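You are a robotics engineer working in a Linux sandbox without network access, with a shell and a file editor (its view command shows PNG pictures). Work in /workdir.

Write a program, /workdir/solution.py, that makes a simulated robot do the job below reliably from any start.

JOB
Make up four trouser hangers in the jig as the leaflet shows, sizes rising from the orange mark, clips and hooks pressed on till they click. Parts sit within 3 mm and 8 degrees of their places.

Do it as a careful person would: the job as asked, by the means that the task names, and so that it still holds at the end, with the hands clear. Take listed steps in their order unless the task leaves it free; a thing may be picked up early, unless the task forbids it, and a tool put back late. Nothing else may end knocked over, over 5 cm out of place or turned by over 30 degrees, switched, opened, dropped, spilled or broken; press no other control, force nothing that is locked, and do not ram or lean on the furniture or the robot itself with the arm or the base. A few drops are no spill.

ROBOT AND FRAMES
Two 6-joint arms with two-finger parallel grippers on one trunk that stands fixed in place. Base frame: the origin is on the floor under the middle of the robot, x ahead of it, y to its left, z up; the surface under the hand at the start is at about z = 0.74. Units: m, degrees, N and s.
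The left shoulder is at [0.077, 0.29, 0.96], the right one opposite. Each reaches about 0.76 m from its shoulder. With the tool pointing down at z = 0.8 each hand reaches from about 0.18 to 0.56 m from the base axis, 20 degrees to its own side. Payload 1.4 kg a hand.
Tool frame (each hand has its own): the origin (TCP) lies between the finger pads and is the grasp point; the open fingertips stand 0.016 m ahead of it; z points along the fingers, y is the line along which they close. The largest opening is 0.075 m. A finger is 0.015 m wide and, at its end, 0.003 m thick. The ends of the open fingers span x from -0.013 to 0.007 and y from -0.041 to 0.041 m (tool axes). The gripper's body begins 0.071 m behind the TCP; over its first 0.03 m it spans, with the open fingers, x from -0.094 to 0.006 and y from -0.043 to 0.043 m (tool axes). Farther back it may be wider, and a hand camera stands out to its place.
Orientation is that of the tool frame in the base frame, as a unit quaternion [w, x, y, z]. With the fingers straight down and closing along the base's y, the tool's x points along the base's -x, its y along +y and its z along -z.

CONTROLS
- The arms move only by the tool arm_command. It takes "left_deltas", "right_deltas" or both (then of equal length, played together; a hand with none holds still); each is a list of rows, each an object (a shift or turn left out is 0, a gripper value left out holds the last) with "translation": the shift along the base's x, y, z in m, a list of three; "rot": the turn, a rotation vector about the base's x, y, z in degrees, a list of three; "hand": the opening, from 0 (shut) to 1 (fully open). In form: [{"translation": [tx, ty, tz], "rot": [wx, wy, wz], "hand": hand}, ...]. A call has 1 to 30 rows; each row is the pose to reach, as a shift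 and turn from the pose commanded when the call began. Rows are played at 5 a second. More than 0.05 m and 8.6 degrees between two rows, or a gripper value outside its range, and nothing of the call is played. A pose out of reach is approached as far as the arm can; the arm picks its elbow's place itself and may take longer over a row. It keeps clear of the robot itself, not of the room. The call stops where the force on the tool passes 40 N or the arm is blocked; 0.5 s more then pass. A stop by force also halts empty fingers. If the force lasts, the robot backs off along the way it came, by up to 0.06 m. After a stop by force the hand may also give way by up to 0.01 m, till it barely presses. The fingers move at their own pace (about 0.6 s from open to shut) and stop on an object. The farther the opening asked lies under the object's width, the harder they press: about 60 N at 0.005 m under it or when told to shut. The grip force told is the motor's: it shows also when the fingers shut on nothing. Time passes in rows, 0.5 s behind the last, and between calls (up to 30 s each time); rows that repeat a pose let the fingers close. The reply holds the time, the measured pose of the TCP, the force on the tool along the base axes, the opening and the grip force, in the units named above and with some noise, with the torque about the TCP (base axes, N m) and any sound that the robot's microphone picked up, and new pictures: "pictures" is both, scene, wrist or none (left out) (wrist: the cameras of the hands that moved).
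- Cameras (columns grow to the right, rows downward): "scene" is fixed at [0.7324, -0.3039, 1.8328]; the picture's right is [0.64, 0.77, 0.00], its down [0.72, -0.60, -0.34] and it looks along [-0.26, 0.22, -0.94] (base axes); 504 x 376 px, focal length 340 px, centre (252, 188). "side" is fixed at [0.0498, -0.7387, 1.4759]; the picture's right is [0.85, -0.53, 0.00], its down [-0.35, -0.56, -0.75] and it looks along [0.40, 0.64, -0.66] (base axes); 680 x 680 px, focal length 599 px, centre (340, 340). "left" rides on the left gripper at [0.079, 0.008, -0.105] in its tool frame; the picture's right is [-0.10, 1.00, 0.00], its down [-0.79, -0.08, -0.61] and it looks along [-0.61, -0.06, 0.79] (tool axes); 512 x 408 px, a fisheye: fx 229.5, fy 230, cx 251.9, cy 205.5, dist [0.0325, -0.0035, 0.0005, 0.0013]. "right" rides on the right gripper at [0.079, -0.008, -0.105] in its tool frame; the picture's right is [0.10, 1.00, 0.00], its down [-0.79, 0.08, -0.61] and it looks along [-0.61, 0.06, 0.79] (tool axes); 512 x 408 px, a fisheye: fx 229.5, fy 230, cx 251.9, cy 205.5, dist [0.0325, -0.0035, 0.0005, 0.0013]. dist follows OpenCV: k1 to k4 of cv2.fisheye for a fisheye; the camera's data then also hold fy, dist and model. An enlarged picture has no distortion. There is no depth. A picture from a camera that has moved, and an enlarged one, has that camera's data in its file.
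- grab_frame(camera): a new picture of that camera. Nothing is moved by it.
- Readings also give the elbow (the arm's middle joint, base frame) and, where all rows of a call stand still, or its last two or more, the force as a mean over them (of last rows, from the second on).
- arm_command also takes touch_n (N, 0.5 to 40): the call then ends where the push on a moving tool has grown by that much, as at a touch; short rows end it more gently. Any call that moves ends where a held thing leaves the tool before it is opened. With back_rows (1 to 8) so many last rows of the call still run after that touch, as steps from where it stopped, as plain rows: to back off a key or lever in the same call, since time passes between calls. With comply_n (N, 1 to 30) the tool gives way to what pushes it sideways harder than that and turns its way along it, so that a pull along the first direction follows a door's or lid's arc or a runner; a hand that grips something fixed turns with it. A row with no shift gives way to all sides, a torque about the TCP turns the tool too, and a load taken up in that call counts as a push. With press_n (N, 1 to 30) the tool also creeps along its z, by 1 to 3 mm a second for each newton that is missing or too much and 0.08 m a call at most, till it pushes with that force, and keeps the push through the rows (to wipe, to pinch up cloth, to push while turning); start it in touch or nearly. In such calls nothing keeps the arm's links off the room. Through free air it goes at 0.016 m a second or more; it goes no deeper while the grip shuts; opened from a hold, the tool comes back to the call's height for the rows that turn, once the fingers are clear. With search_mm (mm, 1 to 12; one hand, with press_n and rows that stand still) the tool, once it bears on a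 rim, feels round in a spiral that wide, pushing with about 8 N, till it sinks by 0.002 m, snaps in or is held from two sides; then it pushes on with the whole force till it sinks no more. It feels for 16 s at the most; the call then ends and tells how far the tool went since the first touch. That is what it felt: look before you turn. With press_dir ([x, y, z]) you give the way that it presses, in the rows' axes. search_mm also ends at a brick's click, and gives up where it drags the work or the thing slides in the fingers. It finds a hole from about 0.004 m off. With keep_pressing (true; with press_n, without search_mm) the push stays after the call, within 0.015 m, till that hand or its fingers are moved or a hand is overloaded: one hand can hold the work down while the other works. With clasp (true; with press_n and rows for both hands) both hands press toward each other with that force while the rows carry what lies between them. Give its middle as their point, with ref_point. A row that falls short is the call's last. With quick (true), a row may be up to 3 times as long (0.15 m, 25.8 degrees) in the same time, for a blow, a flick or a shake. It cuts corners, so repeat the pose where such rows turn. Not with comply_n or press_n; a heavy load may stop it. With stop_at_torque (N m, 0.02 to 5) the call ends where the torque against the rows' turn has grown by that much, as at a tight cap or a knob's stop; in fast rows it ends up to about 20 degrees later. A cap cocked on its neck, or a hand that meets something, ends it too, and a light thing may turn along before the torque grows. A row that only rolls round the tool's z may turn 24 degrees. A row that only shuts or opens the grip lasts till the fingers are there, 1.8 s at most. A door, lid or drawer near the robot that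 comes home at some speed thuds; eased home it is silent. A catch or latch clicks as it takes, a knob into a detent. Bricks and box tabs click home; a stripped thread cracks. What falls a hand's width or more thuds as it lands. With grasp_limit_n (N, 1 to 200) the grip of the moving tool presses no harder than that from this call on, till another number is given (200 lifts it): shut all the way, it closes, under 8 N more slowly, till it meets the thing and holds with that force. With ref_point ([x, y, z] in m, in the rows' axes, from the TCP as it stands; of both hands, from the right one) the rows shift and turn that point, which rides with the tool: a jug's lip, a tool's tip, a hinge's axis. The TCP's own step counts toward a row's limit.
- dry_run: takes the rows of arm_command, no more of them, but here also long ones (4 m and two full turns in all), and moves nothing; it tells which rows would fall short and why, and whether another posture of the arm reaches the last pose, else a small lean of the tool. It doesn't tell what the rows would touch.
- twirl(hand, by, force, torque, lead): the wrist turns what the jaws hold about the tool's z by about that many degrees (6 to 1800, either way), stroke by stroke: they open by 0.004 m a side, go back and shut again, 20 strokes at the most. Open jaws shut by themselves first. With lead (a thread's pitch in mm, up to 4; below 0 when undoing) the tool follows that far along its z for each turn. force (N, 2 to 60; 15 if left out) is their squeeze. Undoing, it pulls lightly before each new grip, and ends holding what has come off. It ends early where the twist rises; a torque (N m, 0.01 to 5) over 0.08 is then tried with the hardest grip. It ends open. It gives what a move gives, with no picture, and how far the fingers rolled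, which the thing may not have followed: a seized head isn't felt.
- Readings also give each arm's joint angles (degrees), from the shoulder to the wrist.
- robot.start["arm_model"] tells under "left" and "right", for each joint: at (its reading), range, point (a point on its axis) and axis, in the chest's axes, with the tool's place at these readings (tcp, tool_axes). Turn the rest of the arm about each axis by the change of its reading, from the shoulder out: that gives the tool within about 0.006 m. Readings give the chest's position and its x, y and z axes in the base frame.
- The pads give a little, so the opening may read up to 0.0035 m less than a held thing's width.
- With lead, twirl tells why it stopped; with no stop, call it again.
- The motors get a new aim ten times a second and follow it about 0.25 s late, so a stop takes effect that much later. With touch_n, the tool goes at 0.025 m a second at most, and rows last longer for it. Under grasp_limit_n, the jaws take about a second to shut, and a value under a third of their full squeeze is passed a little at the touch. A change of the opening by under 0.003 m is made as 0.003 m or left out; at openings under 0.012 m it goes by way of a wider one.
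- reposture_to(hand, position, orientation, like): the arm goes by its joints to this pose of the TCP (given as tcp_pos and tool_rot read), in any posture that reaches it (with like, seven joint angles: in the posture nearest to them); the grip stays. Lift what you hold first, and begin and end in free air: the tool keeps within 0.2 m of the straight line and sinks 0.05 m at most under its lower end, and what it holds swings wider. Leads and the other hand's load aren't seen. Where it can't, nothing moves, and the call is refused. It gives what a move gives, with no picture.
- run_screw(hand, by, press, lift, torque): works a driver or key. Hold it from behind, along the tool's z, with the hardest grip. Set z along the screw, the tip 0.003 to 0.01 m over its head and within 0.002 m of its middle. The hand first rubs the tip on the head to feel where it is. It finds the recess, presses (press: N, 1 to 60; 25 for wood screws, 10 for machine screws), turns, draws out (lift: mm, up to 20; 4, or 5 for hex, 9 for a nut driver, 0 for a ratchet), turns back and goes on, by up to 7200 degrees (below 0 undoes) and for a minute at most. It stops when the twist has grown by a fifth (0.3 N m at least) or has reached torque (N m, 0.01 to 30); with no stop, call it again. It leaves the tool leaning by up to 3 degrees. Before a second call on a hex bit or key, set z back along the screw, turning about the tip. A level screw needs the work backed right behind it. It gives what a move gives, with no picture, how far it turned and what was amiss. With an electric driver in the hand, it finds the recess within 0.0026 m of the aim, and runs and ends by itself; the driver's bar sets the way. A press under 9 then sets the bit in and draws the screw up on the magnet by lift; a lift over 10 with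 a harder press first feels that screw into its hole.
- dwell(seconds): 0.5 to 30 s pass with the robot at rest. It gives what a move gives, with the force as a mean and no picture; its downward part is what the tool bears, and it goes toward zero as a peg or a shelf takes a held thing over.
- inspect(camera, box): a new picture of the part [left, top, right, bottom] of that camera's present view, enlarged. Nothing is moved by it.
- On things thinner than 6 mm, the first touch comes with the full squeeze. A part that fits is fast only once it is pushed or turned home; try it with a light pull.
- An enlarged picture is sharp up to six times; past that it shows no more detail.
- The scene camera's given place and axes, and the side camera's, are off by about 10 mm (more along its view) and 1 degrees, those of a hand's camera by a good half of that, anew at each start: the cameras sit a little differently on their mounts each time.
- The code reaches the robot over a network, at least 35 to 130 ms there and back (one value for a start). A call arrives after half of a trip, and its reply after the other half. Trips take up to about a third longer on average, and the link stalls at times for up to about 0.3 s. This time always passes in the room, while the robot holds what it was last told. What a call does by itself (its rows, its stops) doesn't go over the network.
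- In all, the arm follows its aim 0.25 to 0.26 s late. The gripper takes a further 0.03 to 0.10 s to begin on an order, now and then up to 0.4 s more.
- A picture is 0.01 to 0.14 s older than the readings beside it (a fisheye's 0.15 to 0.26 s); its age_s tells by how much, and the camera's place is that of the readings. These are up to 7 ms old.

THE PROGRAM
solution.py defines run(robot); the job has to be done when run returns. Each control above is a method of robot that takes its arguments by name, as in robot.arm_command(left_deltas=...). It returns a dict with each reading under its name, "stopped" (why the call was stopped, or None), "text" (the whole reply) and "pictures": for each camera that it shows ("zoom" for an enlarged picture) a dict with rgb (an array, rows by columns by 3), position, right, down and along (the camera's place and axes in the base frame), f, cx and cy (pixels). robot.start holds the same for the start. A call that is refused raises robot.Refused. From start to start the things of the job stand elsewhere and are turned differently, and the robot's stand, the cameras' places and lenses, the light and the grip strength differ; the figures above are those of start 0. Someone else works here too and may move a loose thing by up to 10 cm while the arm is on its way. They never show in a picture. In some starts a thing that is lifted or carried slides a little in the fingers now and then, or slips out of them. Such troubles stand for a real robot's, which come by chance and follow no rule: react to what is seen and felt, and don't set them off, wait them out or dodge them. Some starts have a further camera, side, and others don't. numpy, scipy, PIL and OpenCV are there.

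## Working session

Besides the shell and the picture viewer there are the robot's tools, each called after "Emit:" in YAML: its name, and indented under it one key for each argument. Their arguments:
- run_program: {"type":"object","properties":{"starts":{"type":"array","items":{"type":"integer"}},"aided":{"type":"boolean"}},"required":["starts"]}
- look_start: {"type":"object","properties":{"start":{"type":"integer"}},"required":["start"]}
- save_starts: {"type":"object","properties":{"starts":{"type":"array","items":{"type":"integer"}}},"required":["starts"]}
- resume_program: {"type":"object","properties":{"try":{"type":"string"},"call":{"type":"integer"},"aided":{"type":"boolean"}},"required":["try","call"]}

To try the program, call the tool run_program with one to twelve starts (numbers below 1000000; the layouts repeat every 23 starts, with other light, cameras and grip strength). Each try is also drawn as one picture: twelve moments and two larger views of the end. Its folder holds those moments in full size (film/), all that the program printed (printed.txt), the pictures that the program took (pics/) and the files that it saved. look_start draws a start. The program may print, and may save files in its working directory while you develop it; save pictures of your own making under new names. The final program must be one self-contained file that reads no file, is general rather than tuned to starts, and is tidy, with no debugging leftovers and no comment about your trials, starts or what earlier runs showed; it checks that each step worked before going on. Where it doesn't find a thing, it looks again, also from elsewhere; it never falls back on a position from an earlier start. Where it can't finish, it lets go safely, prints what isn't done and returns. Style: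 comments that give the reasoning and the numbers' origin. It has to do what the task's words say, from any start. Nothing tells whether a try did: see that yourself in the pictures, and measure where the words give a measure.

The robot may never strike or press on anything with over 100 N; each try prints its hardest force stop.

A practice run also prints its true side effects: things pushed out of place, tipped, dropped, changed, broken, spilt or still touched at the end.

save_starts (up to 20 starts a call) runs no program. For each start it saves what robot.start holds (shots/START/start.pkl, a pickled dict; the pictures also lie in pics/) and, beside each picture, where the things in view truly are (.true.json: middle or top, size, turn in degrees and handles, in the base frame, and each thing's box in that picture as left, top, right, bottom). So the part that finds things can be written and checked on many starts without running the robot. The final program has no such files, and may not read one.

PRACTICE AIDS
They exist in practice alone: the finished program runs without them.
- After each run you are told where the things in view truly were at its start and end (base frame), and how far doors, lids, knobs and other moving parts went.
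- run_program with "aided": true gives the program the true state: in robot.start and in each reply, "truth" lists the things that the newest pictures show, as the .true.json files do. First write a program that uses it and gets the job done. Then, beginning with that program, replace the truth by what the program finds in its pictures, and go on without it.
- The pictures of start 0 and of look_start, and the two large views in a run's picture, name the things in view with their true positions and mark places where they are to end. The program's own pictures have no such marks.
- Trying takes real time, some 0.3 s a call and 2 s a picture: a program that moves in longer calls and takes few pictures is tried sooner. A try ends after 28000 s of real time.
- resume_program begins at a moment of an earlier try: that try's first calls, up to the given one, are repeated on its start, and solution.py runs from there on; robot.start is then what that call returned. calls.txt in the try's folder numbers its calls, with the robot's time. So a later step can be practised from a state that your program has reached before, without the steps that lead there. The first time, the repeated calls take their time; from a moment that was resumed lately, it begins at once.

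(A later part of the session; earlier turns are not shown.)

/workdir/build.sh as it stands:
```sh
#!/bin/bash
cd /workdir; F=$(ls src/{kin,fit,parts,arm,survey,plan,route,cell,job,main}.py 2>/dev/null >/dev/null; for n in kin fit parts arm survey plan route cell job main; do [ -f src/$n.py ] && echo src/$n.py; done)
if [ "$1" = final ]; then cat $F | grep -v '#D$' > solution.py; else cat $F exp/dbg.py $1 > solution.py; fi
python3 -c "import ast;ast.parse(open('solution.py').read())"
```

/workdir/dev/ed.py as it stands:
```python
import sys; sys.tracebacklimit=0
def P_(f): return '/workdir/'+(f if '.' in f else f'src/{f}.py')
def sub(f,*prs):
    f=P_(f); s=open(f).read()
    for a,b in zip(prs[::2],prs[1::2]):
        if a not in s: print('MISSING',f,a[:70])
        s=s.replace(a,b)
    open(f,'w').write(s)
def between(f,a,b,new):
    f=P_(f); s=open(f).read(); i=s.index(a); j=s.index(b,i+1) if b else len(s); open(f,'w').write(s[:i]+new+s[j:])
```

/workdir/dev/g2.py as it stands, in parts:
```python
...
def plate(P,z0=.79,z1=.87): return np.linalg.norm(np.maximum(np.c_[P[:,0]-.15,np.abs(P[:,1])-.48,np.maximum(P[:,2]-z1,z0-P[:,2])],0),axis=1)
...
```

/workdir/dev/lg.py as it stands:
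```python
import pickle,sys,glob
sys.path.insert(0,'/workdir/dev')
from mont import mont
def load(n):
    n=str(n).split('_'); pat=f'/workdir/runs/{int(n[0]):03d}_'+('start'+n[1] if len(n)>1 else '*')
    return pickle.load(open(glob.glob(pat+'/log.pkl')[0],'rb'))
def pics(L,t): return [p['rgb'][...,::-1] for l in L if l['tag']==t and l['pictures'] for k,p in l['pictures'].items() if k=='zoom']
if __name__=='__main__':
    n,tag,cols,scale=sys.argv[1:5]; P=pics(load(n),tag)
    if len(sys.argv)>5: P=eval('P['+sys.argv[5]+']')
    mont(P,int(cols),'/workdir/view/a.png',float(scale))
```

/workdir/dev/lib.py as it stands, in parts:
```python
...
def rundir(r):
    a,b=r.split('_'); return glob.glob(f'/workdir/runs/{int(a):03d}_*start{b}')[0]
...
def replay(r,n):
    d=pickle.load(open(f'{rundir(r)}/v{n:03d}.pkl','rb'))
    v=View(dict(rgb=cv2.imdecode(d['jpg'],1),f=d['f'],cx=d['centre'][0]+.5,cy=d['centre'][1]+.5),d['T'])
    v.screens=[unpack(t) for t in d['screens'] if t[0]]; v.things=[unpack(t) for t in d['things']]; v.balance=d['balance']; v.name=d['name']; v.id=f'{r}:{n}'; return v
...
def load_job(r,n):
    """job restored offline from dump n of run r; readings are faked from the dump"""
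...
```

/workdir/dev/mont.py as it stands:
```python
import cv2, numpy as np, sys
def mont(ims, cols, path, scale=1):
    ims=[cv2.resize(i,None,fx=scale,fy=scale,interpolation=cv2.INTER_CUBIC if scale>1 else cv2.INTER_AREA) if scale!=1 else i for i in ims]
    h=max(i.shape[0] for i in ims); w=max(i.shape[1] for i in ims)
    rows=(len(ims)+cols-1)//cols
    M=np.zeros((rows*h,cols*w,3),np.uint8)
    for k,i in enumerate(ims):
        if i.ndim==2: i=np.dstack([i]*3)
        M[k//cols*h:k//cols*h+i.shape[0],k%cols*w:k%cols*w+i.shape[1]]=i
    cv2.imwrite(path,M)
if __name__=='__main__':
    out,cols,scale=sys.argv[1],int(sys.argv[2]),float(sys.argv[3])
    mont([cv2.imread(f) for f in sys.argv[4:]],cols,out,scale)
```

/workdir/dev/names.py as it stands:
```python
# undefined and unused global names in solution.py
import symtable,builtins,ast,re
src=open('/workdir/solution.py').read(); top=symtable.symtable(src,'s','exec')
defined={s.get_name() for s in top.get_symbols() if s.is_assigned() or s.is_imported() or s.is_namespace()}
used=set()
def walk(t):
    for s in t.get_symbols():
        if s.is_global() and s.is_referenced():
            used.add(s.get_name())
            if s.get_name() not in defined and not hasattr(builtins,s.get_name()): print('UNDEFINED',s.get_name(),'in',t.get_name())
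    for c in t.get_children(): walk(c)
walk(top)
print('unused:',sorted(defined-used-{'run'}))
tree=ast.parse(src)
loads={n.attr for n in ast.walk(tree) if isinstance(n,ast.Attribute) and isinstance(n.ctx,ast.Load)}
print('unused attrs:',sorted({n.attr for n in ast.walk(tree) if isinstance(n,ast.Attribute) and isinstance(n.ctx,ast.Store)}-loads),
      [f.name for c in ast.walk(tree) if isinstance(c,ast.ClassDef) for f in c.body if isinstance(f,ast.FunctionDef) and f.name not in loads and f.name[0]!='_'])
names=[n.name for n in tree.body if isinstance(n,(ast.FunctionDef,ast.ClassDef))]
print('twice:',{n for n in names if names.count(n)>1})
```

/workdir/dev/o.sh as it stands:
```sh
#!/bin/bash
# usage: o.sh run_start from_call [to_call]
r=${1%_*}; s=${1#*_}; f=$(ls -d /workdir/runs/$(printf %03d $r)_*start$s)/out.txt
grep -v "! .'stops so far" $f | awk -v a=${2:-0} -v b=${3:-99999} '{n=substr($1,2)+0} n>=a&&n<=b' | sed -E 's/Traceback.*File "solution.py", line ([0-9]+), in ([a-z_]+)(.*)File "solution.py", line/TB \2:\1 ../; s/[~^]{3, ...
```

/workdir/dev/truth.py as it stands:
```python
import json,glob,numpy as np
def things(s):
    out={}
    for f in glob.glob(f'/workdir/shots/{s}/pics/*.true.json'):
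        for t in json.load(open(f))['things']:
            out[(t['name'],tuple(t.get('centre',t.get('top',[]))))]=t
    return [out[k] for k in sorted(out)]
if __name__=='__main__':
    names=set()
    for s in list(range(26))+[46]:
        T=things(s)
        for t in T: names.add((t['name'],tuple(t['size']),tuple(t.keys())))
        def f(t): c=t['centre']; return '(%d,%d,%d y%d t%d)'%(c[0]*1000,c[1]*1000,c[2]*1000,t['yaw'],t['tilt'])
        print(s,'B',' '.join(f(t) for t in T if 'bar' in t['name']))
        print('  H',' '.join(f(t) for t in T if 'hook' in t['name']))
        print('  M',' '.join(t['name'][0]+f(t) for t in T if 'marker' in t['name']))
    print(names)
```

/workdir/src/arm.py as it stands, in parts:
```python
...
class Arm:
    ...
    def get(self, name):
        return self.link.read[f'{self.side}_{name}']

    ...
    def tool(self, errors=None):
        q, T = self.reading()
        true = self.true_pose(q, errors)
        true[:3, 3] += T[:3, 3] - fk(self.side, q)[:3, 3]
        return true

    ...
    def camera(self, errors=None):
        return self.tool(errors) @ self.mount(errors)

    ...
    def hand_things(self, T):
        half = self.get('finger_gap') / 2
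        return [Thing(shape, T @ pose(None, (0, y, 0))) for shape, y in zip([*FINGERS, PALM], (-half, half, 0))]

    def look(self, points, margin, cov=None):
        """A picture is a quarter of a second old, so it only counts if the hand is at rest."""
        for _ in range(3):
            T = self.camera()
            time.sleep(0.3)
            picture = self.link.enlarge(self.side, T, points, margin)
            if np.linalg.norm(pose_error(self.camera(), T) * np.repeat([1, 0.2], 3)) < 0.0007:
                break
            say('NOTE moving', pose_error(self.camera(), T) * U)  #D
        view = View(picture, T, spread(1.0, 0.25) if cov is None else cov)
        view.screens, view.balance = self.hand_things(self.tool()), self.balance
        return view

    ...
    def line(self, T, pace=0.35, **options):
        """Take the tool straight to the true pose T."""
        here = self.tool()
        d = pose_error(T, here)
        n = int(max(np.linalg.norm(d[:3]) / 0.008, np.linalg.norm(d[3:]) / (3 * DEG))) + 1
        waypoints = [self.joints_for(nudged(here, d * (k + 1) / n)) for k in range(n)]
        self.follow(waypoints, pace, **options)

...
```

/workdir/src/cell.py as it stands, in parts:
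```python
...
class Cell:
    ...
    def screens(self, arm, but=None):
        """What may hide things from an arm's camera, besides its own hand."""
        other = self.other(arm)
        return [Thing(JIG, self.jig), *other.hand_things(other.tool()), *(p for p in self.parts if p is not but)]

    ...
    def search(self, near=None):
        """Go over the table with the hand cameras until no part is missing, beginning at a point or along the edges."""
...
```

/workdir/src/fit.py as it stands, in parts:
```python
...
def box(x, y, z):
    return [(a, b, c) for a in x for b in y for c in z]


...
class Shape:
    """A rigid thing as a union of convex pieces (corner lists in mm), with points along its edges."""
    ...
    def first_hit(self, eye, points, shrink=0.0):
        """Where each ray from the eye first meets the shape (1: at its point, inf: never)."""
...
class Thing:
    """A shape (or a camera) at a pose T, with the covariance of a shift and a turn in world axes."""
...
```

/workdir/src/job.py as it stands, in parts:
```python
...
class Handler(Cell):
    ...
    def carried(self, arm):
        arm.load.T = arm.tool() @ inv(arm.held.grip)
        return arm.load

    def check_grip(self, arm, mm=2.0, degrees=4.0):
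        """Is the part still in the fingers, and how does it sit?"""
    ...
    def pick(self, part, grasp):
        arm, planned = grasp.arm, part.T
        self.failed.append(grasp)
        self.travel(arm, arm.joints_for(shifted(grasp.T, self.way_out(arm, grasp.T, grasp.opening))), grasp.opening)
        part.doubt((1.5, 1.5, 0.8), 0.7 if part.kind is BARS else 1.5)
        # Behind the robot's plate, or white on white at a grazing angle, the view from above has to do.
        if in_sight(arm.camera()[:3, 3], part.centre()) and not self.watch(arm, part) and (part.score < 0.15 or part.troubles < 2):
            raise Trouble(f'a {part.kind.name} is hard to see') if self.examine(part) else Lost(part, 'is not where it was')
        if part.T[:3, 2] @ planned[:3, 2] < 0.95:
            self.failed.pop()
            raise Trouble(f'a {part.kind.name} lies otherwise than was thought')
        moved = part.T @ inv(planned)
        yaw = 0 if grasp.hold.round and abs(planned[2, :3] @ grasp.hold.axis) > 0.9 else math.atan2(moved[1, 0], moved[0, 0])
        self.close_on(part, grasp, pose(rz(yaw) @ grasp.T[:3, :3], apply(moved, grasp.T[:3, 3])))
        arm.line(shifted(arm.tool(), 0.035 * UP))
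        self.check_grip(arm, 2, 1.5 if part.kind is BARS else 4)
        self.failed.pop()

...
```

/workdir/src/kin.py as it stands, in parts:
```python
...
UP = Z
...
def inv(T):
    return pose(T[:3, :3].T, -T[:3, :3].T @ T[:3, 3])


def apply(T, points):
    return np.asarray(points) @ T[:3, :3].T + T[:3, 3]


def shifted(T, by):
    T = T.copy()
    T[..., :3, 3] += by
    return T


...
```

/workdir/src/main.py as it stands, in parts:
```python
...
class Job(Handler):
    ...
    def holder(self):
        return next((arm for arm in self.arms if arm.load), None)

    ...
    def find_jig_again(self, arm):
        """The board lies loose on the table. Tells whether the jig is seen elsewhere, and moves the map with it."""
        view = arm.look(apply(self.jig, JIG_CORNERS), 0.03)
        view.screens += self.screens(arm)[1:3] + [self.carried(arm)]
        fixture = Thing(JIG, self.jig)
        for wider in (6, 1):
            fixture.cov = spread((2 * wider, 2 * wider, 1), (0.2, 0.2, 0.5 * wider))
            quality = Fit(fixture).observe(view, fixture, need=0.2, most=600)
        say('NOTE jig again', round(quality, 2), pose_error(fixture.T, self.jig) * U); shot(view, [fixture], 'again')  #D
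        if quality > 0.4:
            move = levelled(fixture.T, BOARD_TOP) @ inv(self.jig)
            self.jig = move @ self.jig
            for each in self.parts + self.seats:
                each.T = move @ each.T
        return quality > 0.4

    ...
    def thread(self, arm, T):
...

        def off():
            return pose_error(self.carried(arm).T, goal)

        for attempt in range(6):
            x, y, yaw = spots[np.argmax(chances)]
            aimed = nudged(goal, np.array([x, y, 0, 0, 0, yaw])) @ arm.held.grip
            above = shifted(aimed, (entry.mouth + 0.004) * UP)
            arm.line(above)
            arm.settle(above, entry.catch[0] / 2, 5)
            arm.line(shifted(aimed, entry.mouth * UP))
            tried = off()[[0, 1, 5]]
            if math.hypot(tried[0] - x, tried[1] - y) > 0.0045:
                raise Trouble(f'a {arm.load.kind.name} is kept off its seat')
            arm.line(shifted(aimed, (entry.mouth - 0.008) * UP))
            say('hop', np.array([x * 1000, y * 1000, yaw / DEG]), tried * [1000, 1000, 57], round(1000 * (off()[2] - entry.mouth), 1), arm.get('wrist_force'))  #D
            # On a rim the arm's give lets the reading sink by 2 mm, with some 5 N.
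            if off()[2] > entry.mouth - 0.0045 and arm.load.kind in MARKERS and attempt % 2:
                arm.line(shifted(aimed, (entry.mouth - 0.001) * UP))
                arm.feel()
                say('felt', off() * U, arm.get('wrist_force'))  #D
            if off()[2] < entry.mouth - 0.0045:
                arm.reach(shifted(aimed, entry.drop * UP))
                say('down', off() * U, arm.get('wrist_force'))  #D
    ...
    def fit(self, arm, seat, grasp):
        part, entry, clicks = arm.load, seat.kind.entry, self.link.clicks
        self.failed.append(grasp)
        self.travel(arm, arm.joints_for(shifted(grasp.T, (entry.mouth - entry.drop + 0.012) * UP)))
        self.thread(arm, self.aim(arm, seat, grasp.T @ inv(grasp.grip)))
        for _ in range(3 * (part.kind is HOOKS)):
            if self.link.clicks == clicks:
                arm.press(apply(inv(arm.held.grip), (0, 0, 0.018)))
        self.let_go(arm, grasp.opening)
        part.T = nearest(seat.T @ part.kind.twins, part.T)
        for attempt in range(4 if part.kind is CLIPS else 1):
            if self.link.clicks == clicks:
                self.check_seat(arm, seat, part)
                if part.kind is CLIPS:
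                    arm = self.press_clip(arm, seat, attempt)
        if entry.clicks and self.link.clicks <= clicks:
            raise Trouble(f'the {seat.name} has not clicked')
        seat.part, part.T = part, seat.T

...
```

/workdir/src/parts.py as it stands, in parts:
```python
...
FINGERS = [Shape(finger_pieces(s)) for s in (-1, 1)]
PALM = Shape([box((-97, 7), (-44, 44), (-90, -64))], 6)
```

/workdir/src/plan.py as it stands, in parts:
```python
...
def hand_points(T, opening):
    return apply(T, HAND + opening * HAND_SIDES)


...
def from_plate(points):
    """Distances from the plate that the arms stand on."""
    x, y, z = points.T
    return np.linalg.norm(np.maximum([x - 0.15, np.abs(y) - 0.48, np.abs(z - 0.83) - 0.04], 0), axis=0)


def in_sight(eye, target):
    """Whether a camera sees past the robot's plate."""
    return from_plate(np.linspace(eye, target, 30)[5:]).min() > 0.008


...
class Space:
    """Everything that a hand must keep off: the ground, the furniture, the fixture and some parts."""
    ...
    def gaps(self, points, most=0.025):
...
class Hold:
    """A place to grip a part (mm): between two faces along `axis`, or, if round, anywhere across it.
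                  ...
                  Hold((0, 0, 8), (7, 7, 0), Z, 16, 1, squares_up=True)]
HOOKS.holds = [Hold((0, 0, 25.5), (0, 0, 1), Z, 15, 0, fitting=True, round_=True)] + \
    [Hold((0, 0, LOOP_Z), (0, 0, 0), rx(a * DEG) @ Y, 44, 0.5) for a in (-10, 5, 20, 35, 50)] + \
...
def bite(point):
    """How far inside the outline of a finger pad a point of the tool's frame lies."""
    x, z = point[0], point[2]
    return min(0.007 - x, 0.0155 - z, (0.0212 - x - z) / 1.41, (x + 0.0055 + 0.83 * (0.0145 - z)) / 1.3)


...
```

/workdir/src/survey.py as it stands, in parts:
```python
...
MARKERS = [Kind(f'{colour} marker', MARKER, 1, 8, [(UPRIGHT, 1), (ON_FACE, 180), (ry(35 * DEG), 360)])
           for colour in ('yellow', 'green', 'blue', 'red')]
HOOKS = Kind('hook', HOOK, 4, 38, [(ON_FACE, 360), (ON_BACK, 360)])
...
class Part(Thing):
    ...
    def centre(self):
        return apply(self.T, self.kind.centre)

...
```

View /workdir/view/a.png

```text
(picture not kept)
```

```bash
cd /workdir; cat > dev/hk.py <<'EOF'
import glob,re,sys
R=[]
for f in sorted(glob.glob('/workdir/runs/0[2-9]*_start*/out.txt')):
    if int(f.split('/')[3][:3])<int(sys.argv[1]): continue
    cur=None
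    for l in open(f):
        m=re.search(r'step fit \S+ (\w) hold\[0 0 %s\] w\d+ y(\S+) l(\S+) t(\S+)'%(sys.argv[2] if len(sys.argv)>2 else 26),l)
        if m: cur=dict(r=f.split('/')[3].replace('start','')[1:]+':'+l.split()[1],l=int(m[3]),y=int(m[2]),t=int(m[4]),h=0,p=0,F=0,c='-'); R.append(cur)
        elif cur:
            if ' hop ' in l: cur['h']+=1
            if ' press ' in l: cur['p']+=1; cur['F']=max(cur['F'],float(l.split()[-1][:-1]))
            if 'snap' in l: cur['c']='C'
            if '===' in l or 'TROUBLE' in l: cur=None
print('; '.join(f"l{c['l']} y{c['y']} h{c['h']}"+(f" F{c['F']:.0f}{c['c']}" if len(sys.argv)<3 else '')+(' '+c['r'] if c['c']=='-' and len(sys.argv)<3 else '') for c in sorted(R,key=lambda c:c['l']) if c['h']))
EOF
python3 dev/hk.py 22; echo; python3 dev/hk.py 25 9
```

```text
l-39 y71 h6 F0- 30_101:p111; l-37 y71 h6 F0- 30_101:p107; l-32 y-88 h4 F12C; l-32 y71 h6 F0- 30_101:p103; l-31 y-150 h6 F0- 25_20:p179; l-31 y-150 h1 F16C; l-31 y150 h1 F11C; l-31 y151 h1 F13C; l-31 y153 h4 F14C; l-30 y150 h1 F16C; l-30 y151 h1 F16C; l-30 y-150 h1 F16C; l-30 y-74 h1 F15C; l-30 y150 h1 F14C; l-30 y-150 h1 F13C; l-30 y-150 h1 F14C; l-30 y-149 h1 F35- 30_101:p62; l-29 y151 h2 F13C; l-29 y-150 h1 F11C; l-29 y-88 h1 F11C; l-25 y164 h1 F10C; l-25 y76 h1 F13C; l-24 y91 h1 F10C; l-24 y-164 h1 F34- 30_101:p79; l-20 y74 h1 F15C; l-19 y76 h1 F27- 29_107:p222; l-19 y72 h6 F0- 30_101:p99; l-15 y76 h5 F14C; l-14 y106 h1 F1- 25_7:p237; l-14 y-105 h1 F14C; l14 y-74 h1 F14C; l19 y-88 h1 F14C; l50 y-87 h6 F0- 29_104:p186; l50 y-89 h1 F13C; l54 y-74 h2 F12C; l54 y-90 h1 F12C; l59 y73 h1 F13C; l63 y0 h6 F0- 25_0:p168; l63 y-1 h6 F0- 25_7:p211; l63 y-14 h1 F15C; l63 y0 h6 F0- 25_8:p156; l63 y-2 h4 F12C; l64 y-15 h2 F18C; l64 y0 h6 F11C; l64 y0 h1 F19C; l64 y0 h1 F7-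 25_7:p215; l65 y-75 h1 F12C

l-34 y-74 h1; l-10 y-84 h1; l10 y62 h2; l10 y59 h1; l14 y43 h2; l14 y-35 h1; l14 y-60 h2; l14 y30 h2; l14 y-1 h1; l14 y-49 h2; l15 y14 h4; l18 y20 h1; l19 y1 h2; l19 y38 h2; l20 y-13 h1; l24 y9 h1; l24 y14 h1; l24 y-33 h1; l25 y39 h1; l26 y52 h4; l29 y0 h2; l30 y46 h1; l30 y35 h1; l30 y39 h1; l30 y34 h1; l30 y20 h2; l33 y-120 h4; l34 y29 h6; l34 y29 h1; l34 y34 h2; l34 y29 h2; l35 y29 h2; l35 y0 h1; l35 y39 h2; l44 y17 h1; l45 y29 h1; l45 y25 h1; l45 y35 h1; l57 y2 h2; l58 y1 h4; l58 y0 h2
```

```bash
cd /workdir/dev; cat > r9.py <<'EOF'
exec(open('/workdir/dev/lib.py').read())
import re
for r in sys.argv[1:]:
    L=open(rundir(r)+'/out.txt').read().split('\n')
    for i,l in enumerate(L):
        if 'step fit' in l and 'w15' in l:
            n=int(l.split()[0][1:]); job,seat=load_job(r,n); a=job.holder(); P=hand_points(a.held.grip,.015)
            rest=list(itertools.takewhile(lambda x:'===' not in x and 'TROUBLE' not in x,L[i+1:]))
            sp=Space(job.jig,[p for p in job.parts if p is not a.load and p.kind is not MARKERS[int(seat.name[-1])-1] and p is not seat.bar.part])
            print(r,n,' '.join(l.split()[-3:]),'tips %.1f'%(1000*P[np.hypot(P[:,0],P[:,1])<.0115,2].min()-13),'bite %.1f'%(1000*bite(apply(inv(a.held.grip),(0,0,.0255)))),'other %.1f'%(1000*sp.gaps(apply(seat.T,P)).min()),'hops',sum(' hop ' in x for x in rest),'C' if any('snap' in x for x in rest) else '-')
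EOF
python3 r9.py 30_101 29_102 29_104 29_108;  W=110 ./o.sh 30_101 400 425 | grep -v "closed" | head -20
```

```text
30_101 211 y153 l-31 t0 tips 3.7 bite 6.8 other 17.8 hops 4 C
30_101 291 y-149 l-30 t0 tips 2.8 bite 6.8 other 18.2 hops 1 -
30_101 352 y-88 l19 t0 tips 3.4 bite 7.6 other 22.2 hops 1 C
30_101 404 y-164 l-24 t0 tips 2.0 bite 6.6 other 21.2 hops 1 -
30_101 468 y-74 l14 t0 tips 3.6 bite 7.1 other 21.5 hops 1 C
30_101 532 y72 l-19 t0 tips 3.1 bite 6.3 other 11.9 hops 6 -
30_101 577 y71 l-32 t3 tips 3.7 bite 6.4 other 8.5 hops 6 -
30_101 625 y71 l-37 t2 tips 4.6 bite 6.3 other 11.1 hops 6 -
30_101 678 y71 l-39 t1 tips 4.7 bite 6.3 other 8.9 hops 6 -
30_101 722 y71 l-38 t2 tips 4.6 bite 6.3 other 7.8 hops 0 -
30_101 772 y-105 l-14 t0 tips 2.2 bite 5.4 other 75.2 hops 1 C
29_102 828 y-150 l-29 t0 tips 3.2 bite 6.0 other 18.6 hops 1 C
29_102 869 y150 l-31 t0 tips 5.5 bite 6.0 other 19.7 hops 1 C
29_102 926 y74 l-20 t0 tips 3.7 bite 6.8 other 14.2 hops 1 C
29_102 980 y-150 l-30 t0 tips 4.5 bite 7.0 other 77.5 hops 1 C
29_104 793 y91 l-24 t0 tips 3.6 bite 6.9 other 76.6 hops 1 C
29_104 864 y-87 l50 t1 tips 3.7 bite 6.2 other 76.7 hops 6 -
29_104 921 y-89 l50 t1 tips 3.7 bite 6.4 other 76.7 hops 1 C
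29_104 965 y164 l-25 t1 tips 4.4 bite 6.3 other 23.1 hops 1 C
29_104 1008 y151 l-31 t0 tips 4.2 bite 7.3 other 77.2 hops 1 C
29_108 671 y-150 l-30 t0 tips 4.3 bite 7.0 other 19.3 hops 1 C
29_108 726 y-150 l-30 t0 tips 3.9 bite 6.8 other 18.9 hops 1 C
29_108 776 y76 l-15 t0 tips 3.9 bite 4.7 other 16.2 hops 5 C
29_108 852 y76 l-25 t0 tips 4.1 bite 6.9 other 14.6 hops 1 C
c404 p78 held hook [68 67] [-0.9 1.1 1.7] [-0.3 -0.4 -0.5]
c404 p79 step fit 0.9 L hold[0 0 26] w15 y-164 l-24 t0
c408 p79 jig left 0.67 [0.1 1 -0.5 -0.2 0.2 -0] 1
c409 p80 held hook [72 72] [0.1 0 0.5] [-0.1 0.1 0.3]
c410 p81 target green marker [65 65] [0.3 0.5 0.1] [-0 0.3 0]
c413 p82 hop [0 0 0] [-0.2 0.2 -0.1] -8.1 [0.0 -1.0 0.5]
c414 p82 down [-0.1 -0.4 2.3 0.2 -0.1 -0.2] [0.8 -1.6 -0.6]
c415 p82 press 4 [-1.8 0.3 -3] [0.0 -0.3 1.5]
c416 p82 press 8 [-2.4 0.6 -3.8] [0.9 -0.8 4.5]
c417 p82 press 12 [-3.6 0.1 -4.5] [-0.2 -0.3 8.2]
c418 p82 press 16 [-3.8 0.9 -5] [0.2 -0.1 10.8]
c419 p82 press 20 [-4.9 1.1 -5.8] [0.6 1.8 14.2]
c420 p82 press 24 [-5.1 1.8 -6.5] [-1.0 -0.9 18.4]
c421 p82 press 28 [-5.4 2.2 -7] [1.0 1.4 18.8]
c422 p82 press 32 [-6.9 3.7 -8.5] [0.3 0.2 22.4]
c423 p82 press 36 [-7.8 4.5 -10.1] [2.0 0.7 24.8]
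c424 p82 press 40 [-8.3 5.3 -11.7] [2.3 0.7 24.8]
c425 p82 press 44 [-9.1 5.5 -13.3] [2.7 1.0 25.3]
```

```bash
cd /workdir/dev; cat > r10.py <<'EOF'
exec(open('/workdir/dev/lib.py').read())
for r,n,px in(('30_101',1,[(0,190),(358,295)]),('29_101',21,[(490-358,358),(716-358,316)]),('29_101',20,[(0,63),(358,75),(0,129),(358,139)])):
    v=replay(r,n)
    for u in px:
        d=v.T[:3,:3]@np.r_[(np.array(u)*v.size/358-v.centre)/v.f,1]; print(r,n,v.T[:3,3],[round(float((v.T[:3,3]+d*(z-v.T[2,3])/d[2])[0]),3) for z in(.87,.85,.79,.739)])
EOF
python3 r10.py
```

```text
30_101 1 [0.15 0.01 0.95] [0.169, 0.175, 0.19, 0.203]
30_101 1 [0.15 0.01 0.95] [0.169, 0.174, 0.189, 0.202]
29_101 21 [0.13 0.03 0.94] [0.166, 0.178, 0.214, 0.244]
29_101 21 [0.13 0.03 0.94] [0.166, 0.178, 0.214, 0.244]
29_101 20 [ 0.2  -0.01  0.96] [0.175, 0.17, 0.154, 0.14]
29_101 20 [ 0.2  -0.01  0.96] [0.175, 0.17, 0.154, 0.14]
29_101 20 [ 0.2  -0.01  0.96] [0.184, 0.18, 0.171, 0.163]
29_101 20 [ 0.2  -0.01  0.96] [0.184, 0.18, 0.171, 0.163]
```

```bash
cd /workdir; cat > /tmp/e5.py <<'EOF'
exec(open('/workdir/dev/ed.py').read())
sub('parts',"PALM = Shape","# The plate that the arms stand on, as it hides the table's near edge from the hand cameras.\nPLATE = Shape([box((-100, 175), (-480, 480), (790, 862))], 50)\nPALM = Shape")
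sub('plan',"    return from_plate(np.linspace(eye, target, 30)[5:]).min() > 0.008","    return PLATE.first_hit(eye, target[None] - 0.02 * X)[0] > 1",
 '''"""Whether a camera sees past the robot's plate."""''','''"""Whether a camera sees a place, and 2 cm round it, past the robot's plate."""''',
 "Hold((0, 0, 25.5), (0, 0, 1), Z, 15","Hold((0, 0, 26.7), (0, 0, 0.5), Z, 15",
 "HOOKS.holds = [","# A hook is held by the very top of its collar, or the fingertips would stand on the marker before it clicks.\nHOOKS.holds = [")
sub('arm',"view.screens, view.balance = self.hand_things(self.tool()), self.balance","view.screens, view.balance = [*self.hand_things(self.tool()), Thing(PLATE, np.eye(4))], self.balance")
sub('job',"        arm.line(shifted(arm.tool(), 0.035 * UP))\n        self.check_grip","        arm.line(shifted(arm.tool(), (0.035 if in_sight(arm.camera()[:3, 3], part.centre()) else 0.12) * UP))\n        self.check_grip")
sub('main',"self.screens(arm)[1:3] + [self.carried(arm)]","[self.carried(arm)]",
 "for _ in range(3 * (part.kind is HOOKS)):","for _ in range(2 * (part.kind is HOOKS)):",
 '''            arm.line(shifted(aimed, (entry.mouth - 0.008) * UP))
''','''            # In a stiff posture the whole 8 mm would push so hard on a rim that the part turns in the fingers.
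            for depth in (0.004, 0.008):
                if arm.get('wrist_force')[2] < free + 4 or off()[2] < entry.mouth - 0.0025:
                    arm.line(shifted(aimed, (entry.mouth - depth) * UP))
''',"            tried = off()[[0, 1, 5]]\n","            tried, free = off()[[0, 1, 5]], arm.get('wrist_force')[2]\n",
 '''            arm.line(above)
            chances *=''','''            arm.line(above)
            if arm.load.kind is HOOKS:
                self.check_grip(arm, 0.4, 2)
            chances *=''')
EOF
python3 /tmp/e5.py; sed -n '/def first_hit/,/^class Thing/p' src/fit.py | head -30; W=120 dev/o.sh 30_101 0 40 | cut -c1-110 | head -20
```

```text
    def first_hit(self, eye, points, shrink=0.0):
        """Where each ray from the eye first meets the shape (1: at its point, inf: never)."""
        rays = points - eye
        rays = np.where(np.abs(rays) < 1e-9, 1e-9, rays)
        a = (self.lows - eye)[None] / rays[:, None]
        b = (self.highs - eye)[None] / rays[:, None]
        ray, piece = np.nonzero(np.minimum(a, b).max(2) <= np.maximum(a, b).min(2))
        room = (-(self.planes[..., :3] @ eye + self.planes[..., 3]) - shrink)[piece]
        rate = np.einsum('nfk,nk->nf', self.planes[piece, :, :3], rays[ray])
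        rate = np.where(np.abs(rate) < 1e-12, 1e-12, rate)
        enter = np.where(rate < 0, room / rate, -np.inf).max(1)
        leave = np.where(rate > 0, room / rate, np.inf).min(1)
        hit = (enter < leave) & (enter > 0)
        first = np.full(len(points), np.inf)
        np.minimum.at(first, ray[hit], enter[hit])
        return first


# ---------------------------------------------------------------- fitting shapes to pictures
class Thing:
c0 p1 === right clip 1
c2 p1 NOTE leaning 10 37
c2 p1 examine clip [10 10] [10.6 -2.9 4.6] at [-190.7 -23.6 9] [-0.9 0.3 -0.1] 0.1
c2 p2 TROUBLE a clip is not where it was take_up_seats
c6 p2 candidate clip 0.48
c8 p2 examine clip [51 50 31 31] [0.6 0.4 0.3] at [-202 -20 4.4] [-0.9 -0.3 0.1] 0.7
c10 p3 examine clip [52 52 28 28] [0.6 1.5 0.5] at [-201.5 -18.4 4.9] [-1 -0.3 0.1] 0.7
c10 p4 route pass 19.4 L hold[0 0 28] w56 y3 l-3 t-1
c16 p4 closed 0.0582 0.056 [0 0.5 -0.8 0.2 -0.1 -0] [0.6 -1.0 -0.1]
c18 p4 held clip [0 0] [0 0 0] [0 0 0]
c19 p5 NOTE swung 0 [3.8 0.4 6.9 4.7 -71.8 1.7]
c23 p6 TROUBLE a clip could not be made out in the fingers check_grip<pick<take_up_seats
c27 p6 candidate clip 0.67
c29 p6 examine clip [63 64 37 39] [0.5 0.4 0.1] at [-98 182.6 9.4] [-1 0 0] 0.5
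c31 p7 examine clip [62 62 39 38] [-0.1 -1 -0.4] at [-98 181.6 9] [-1 -0 0] 1.0
c31 p8 route pass 3.9 L hold[0 0 10] w22 y78 l-4 t0
c33 p8 pre clip [72 72] [2.4 -0.4 -0.4] [0.6 0.1 0.2]
c36 p9 closed 0.0214 0.022 [0.1 -0.2 0.7 -0.3 0 0] [-0.2 0.2 -0.9]
c38 p9 held clip [62 61] [0.2 0.6 -1.1] [1.8 -0.4 0.2]
c38 p10 step pass 3.6 R hold[0 0 45] w22
```

```bash
cd /workdir; cat > /tmp/e6.py <<'EOF'
exec(open('/workdir/dev/ed.py').read())
sub('main','''            # In a stiff posture the whole 8 mm would push so hard on a rim that the part turns in the fingers.
            for depth in (0.004, 0.008):''','''            # Two steps: in a stiff posture 8 mm would push so hard on a rim that the part turns in the fingers.
            for _ in range(2):''',"arm.line(shifted(aimed, (entry.mouth - depth) * UP))","arm.line(shifted(arm.tool(), -0.004 * UP))",
'''            arm.line(above)
            if arm.load.kind is HOOKS:''','''            arm.line(shifted(above, 0.003 * UP))
            if arm.load.kind is HOOKS:''')
EOF
python3 /tmp/e6.py; sed -i 's/s\/<advance<fill\/\//s\/<advance<fill_seats\/\//' dev/o.sh; sed -i 's/<advance<fill/<advance<fill_seats/' dev/st.py; ./build.sh; python3 dev/names.py | head -1
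```

```text
UNDEFINED STATE in resumed
```

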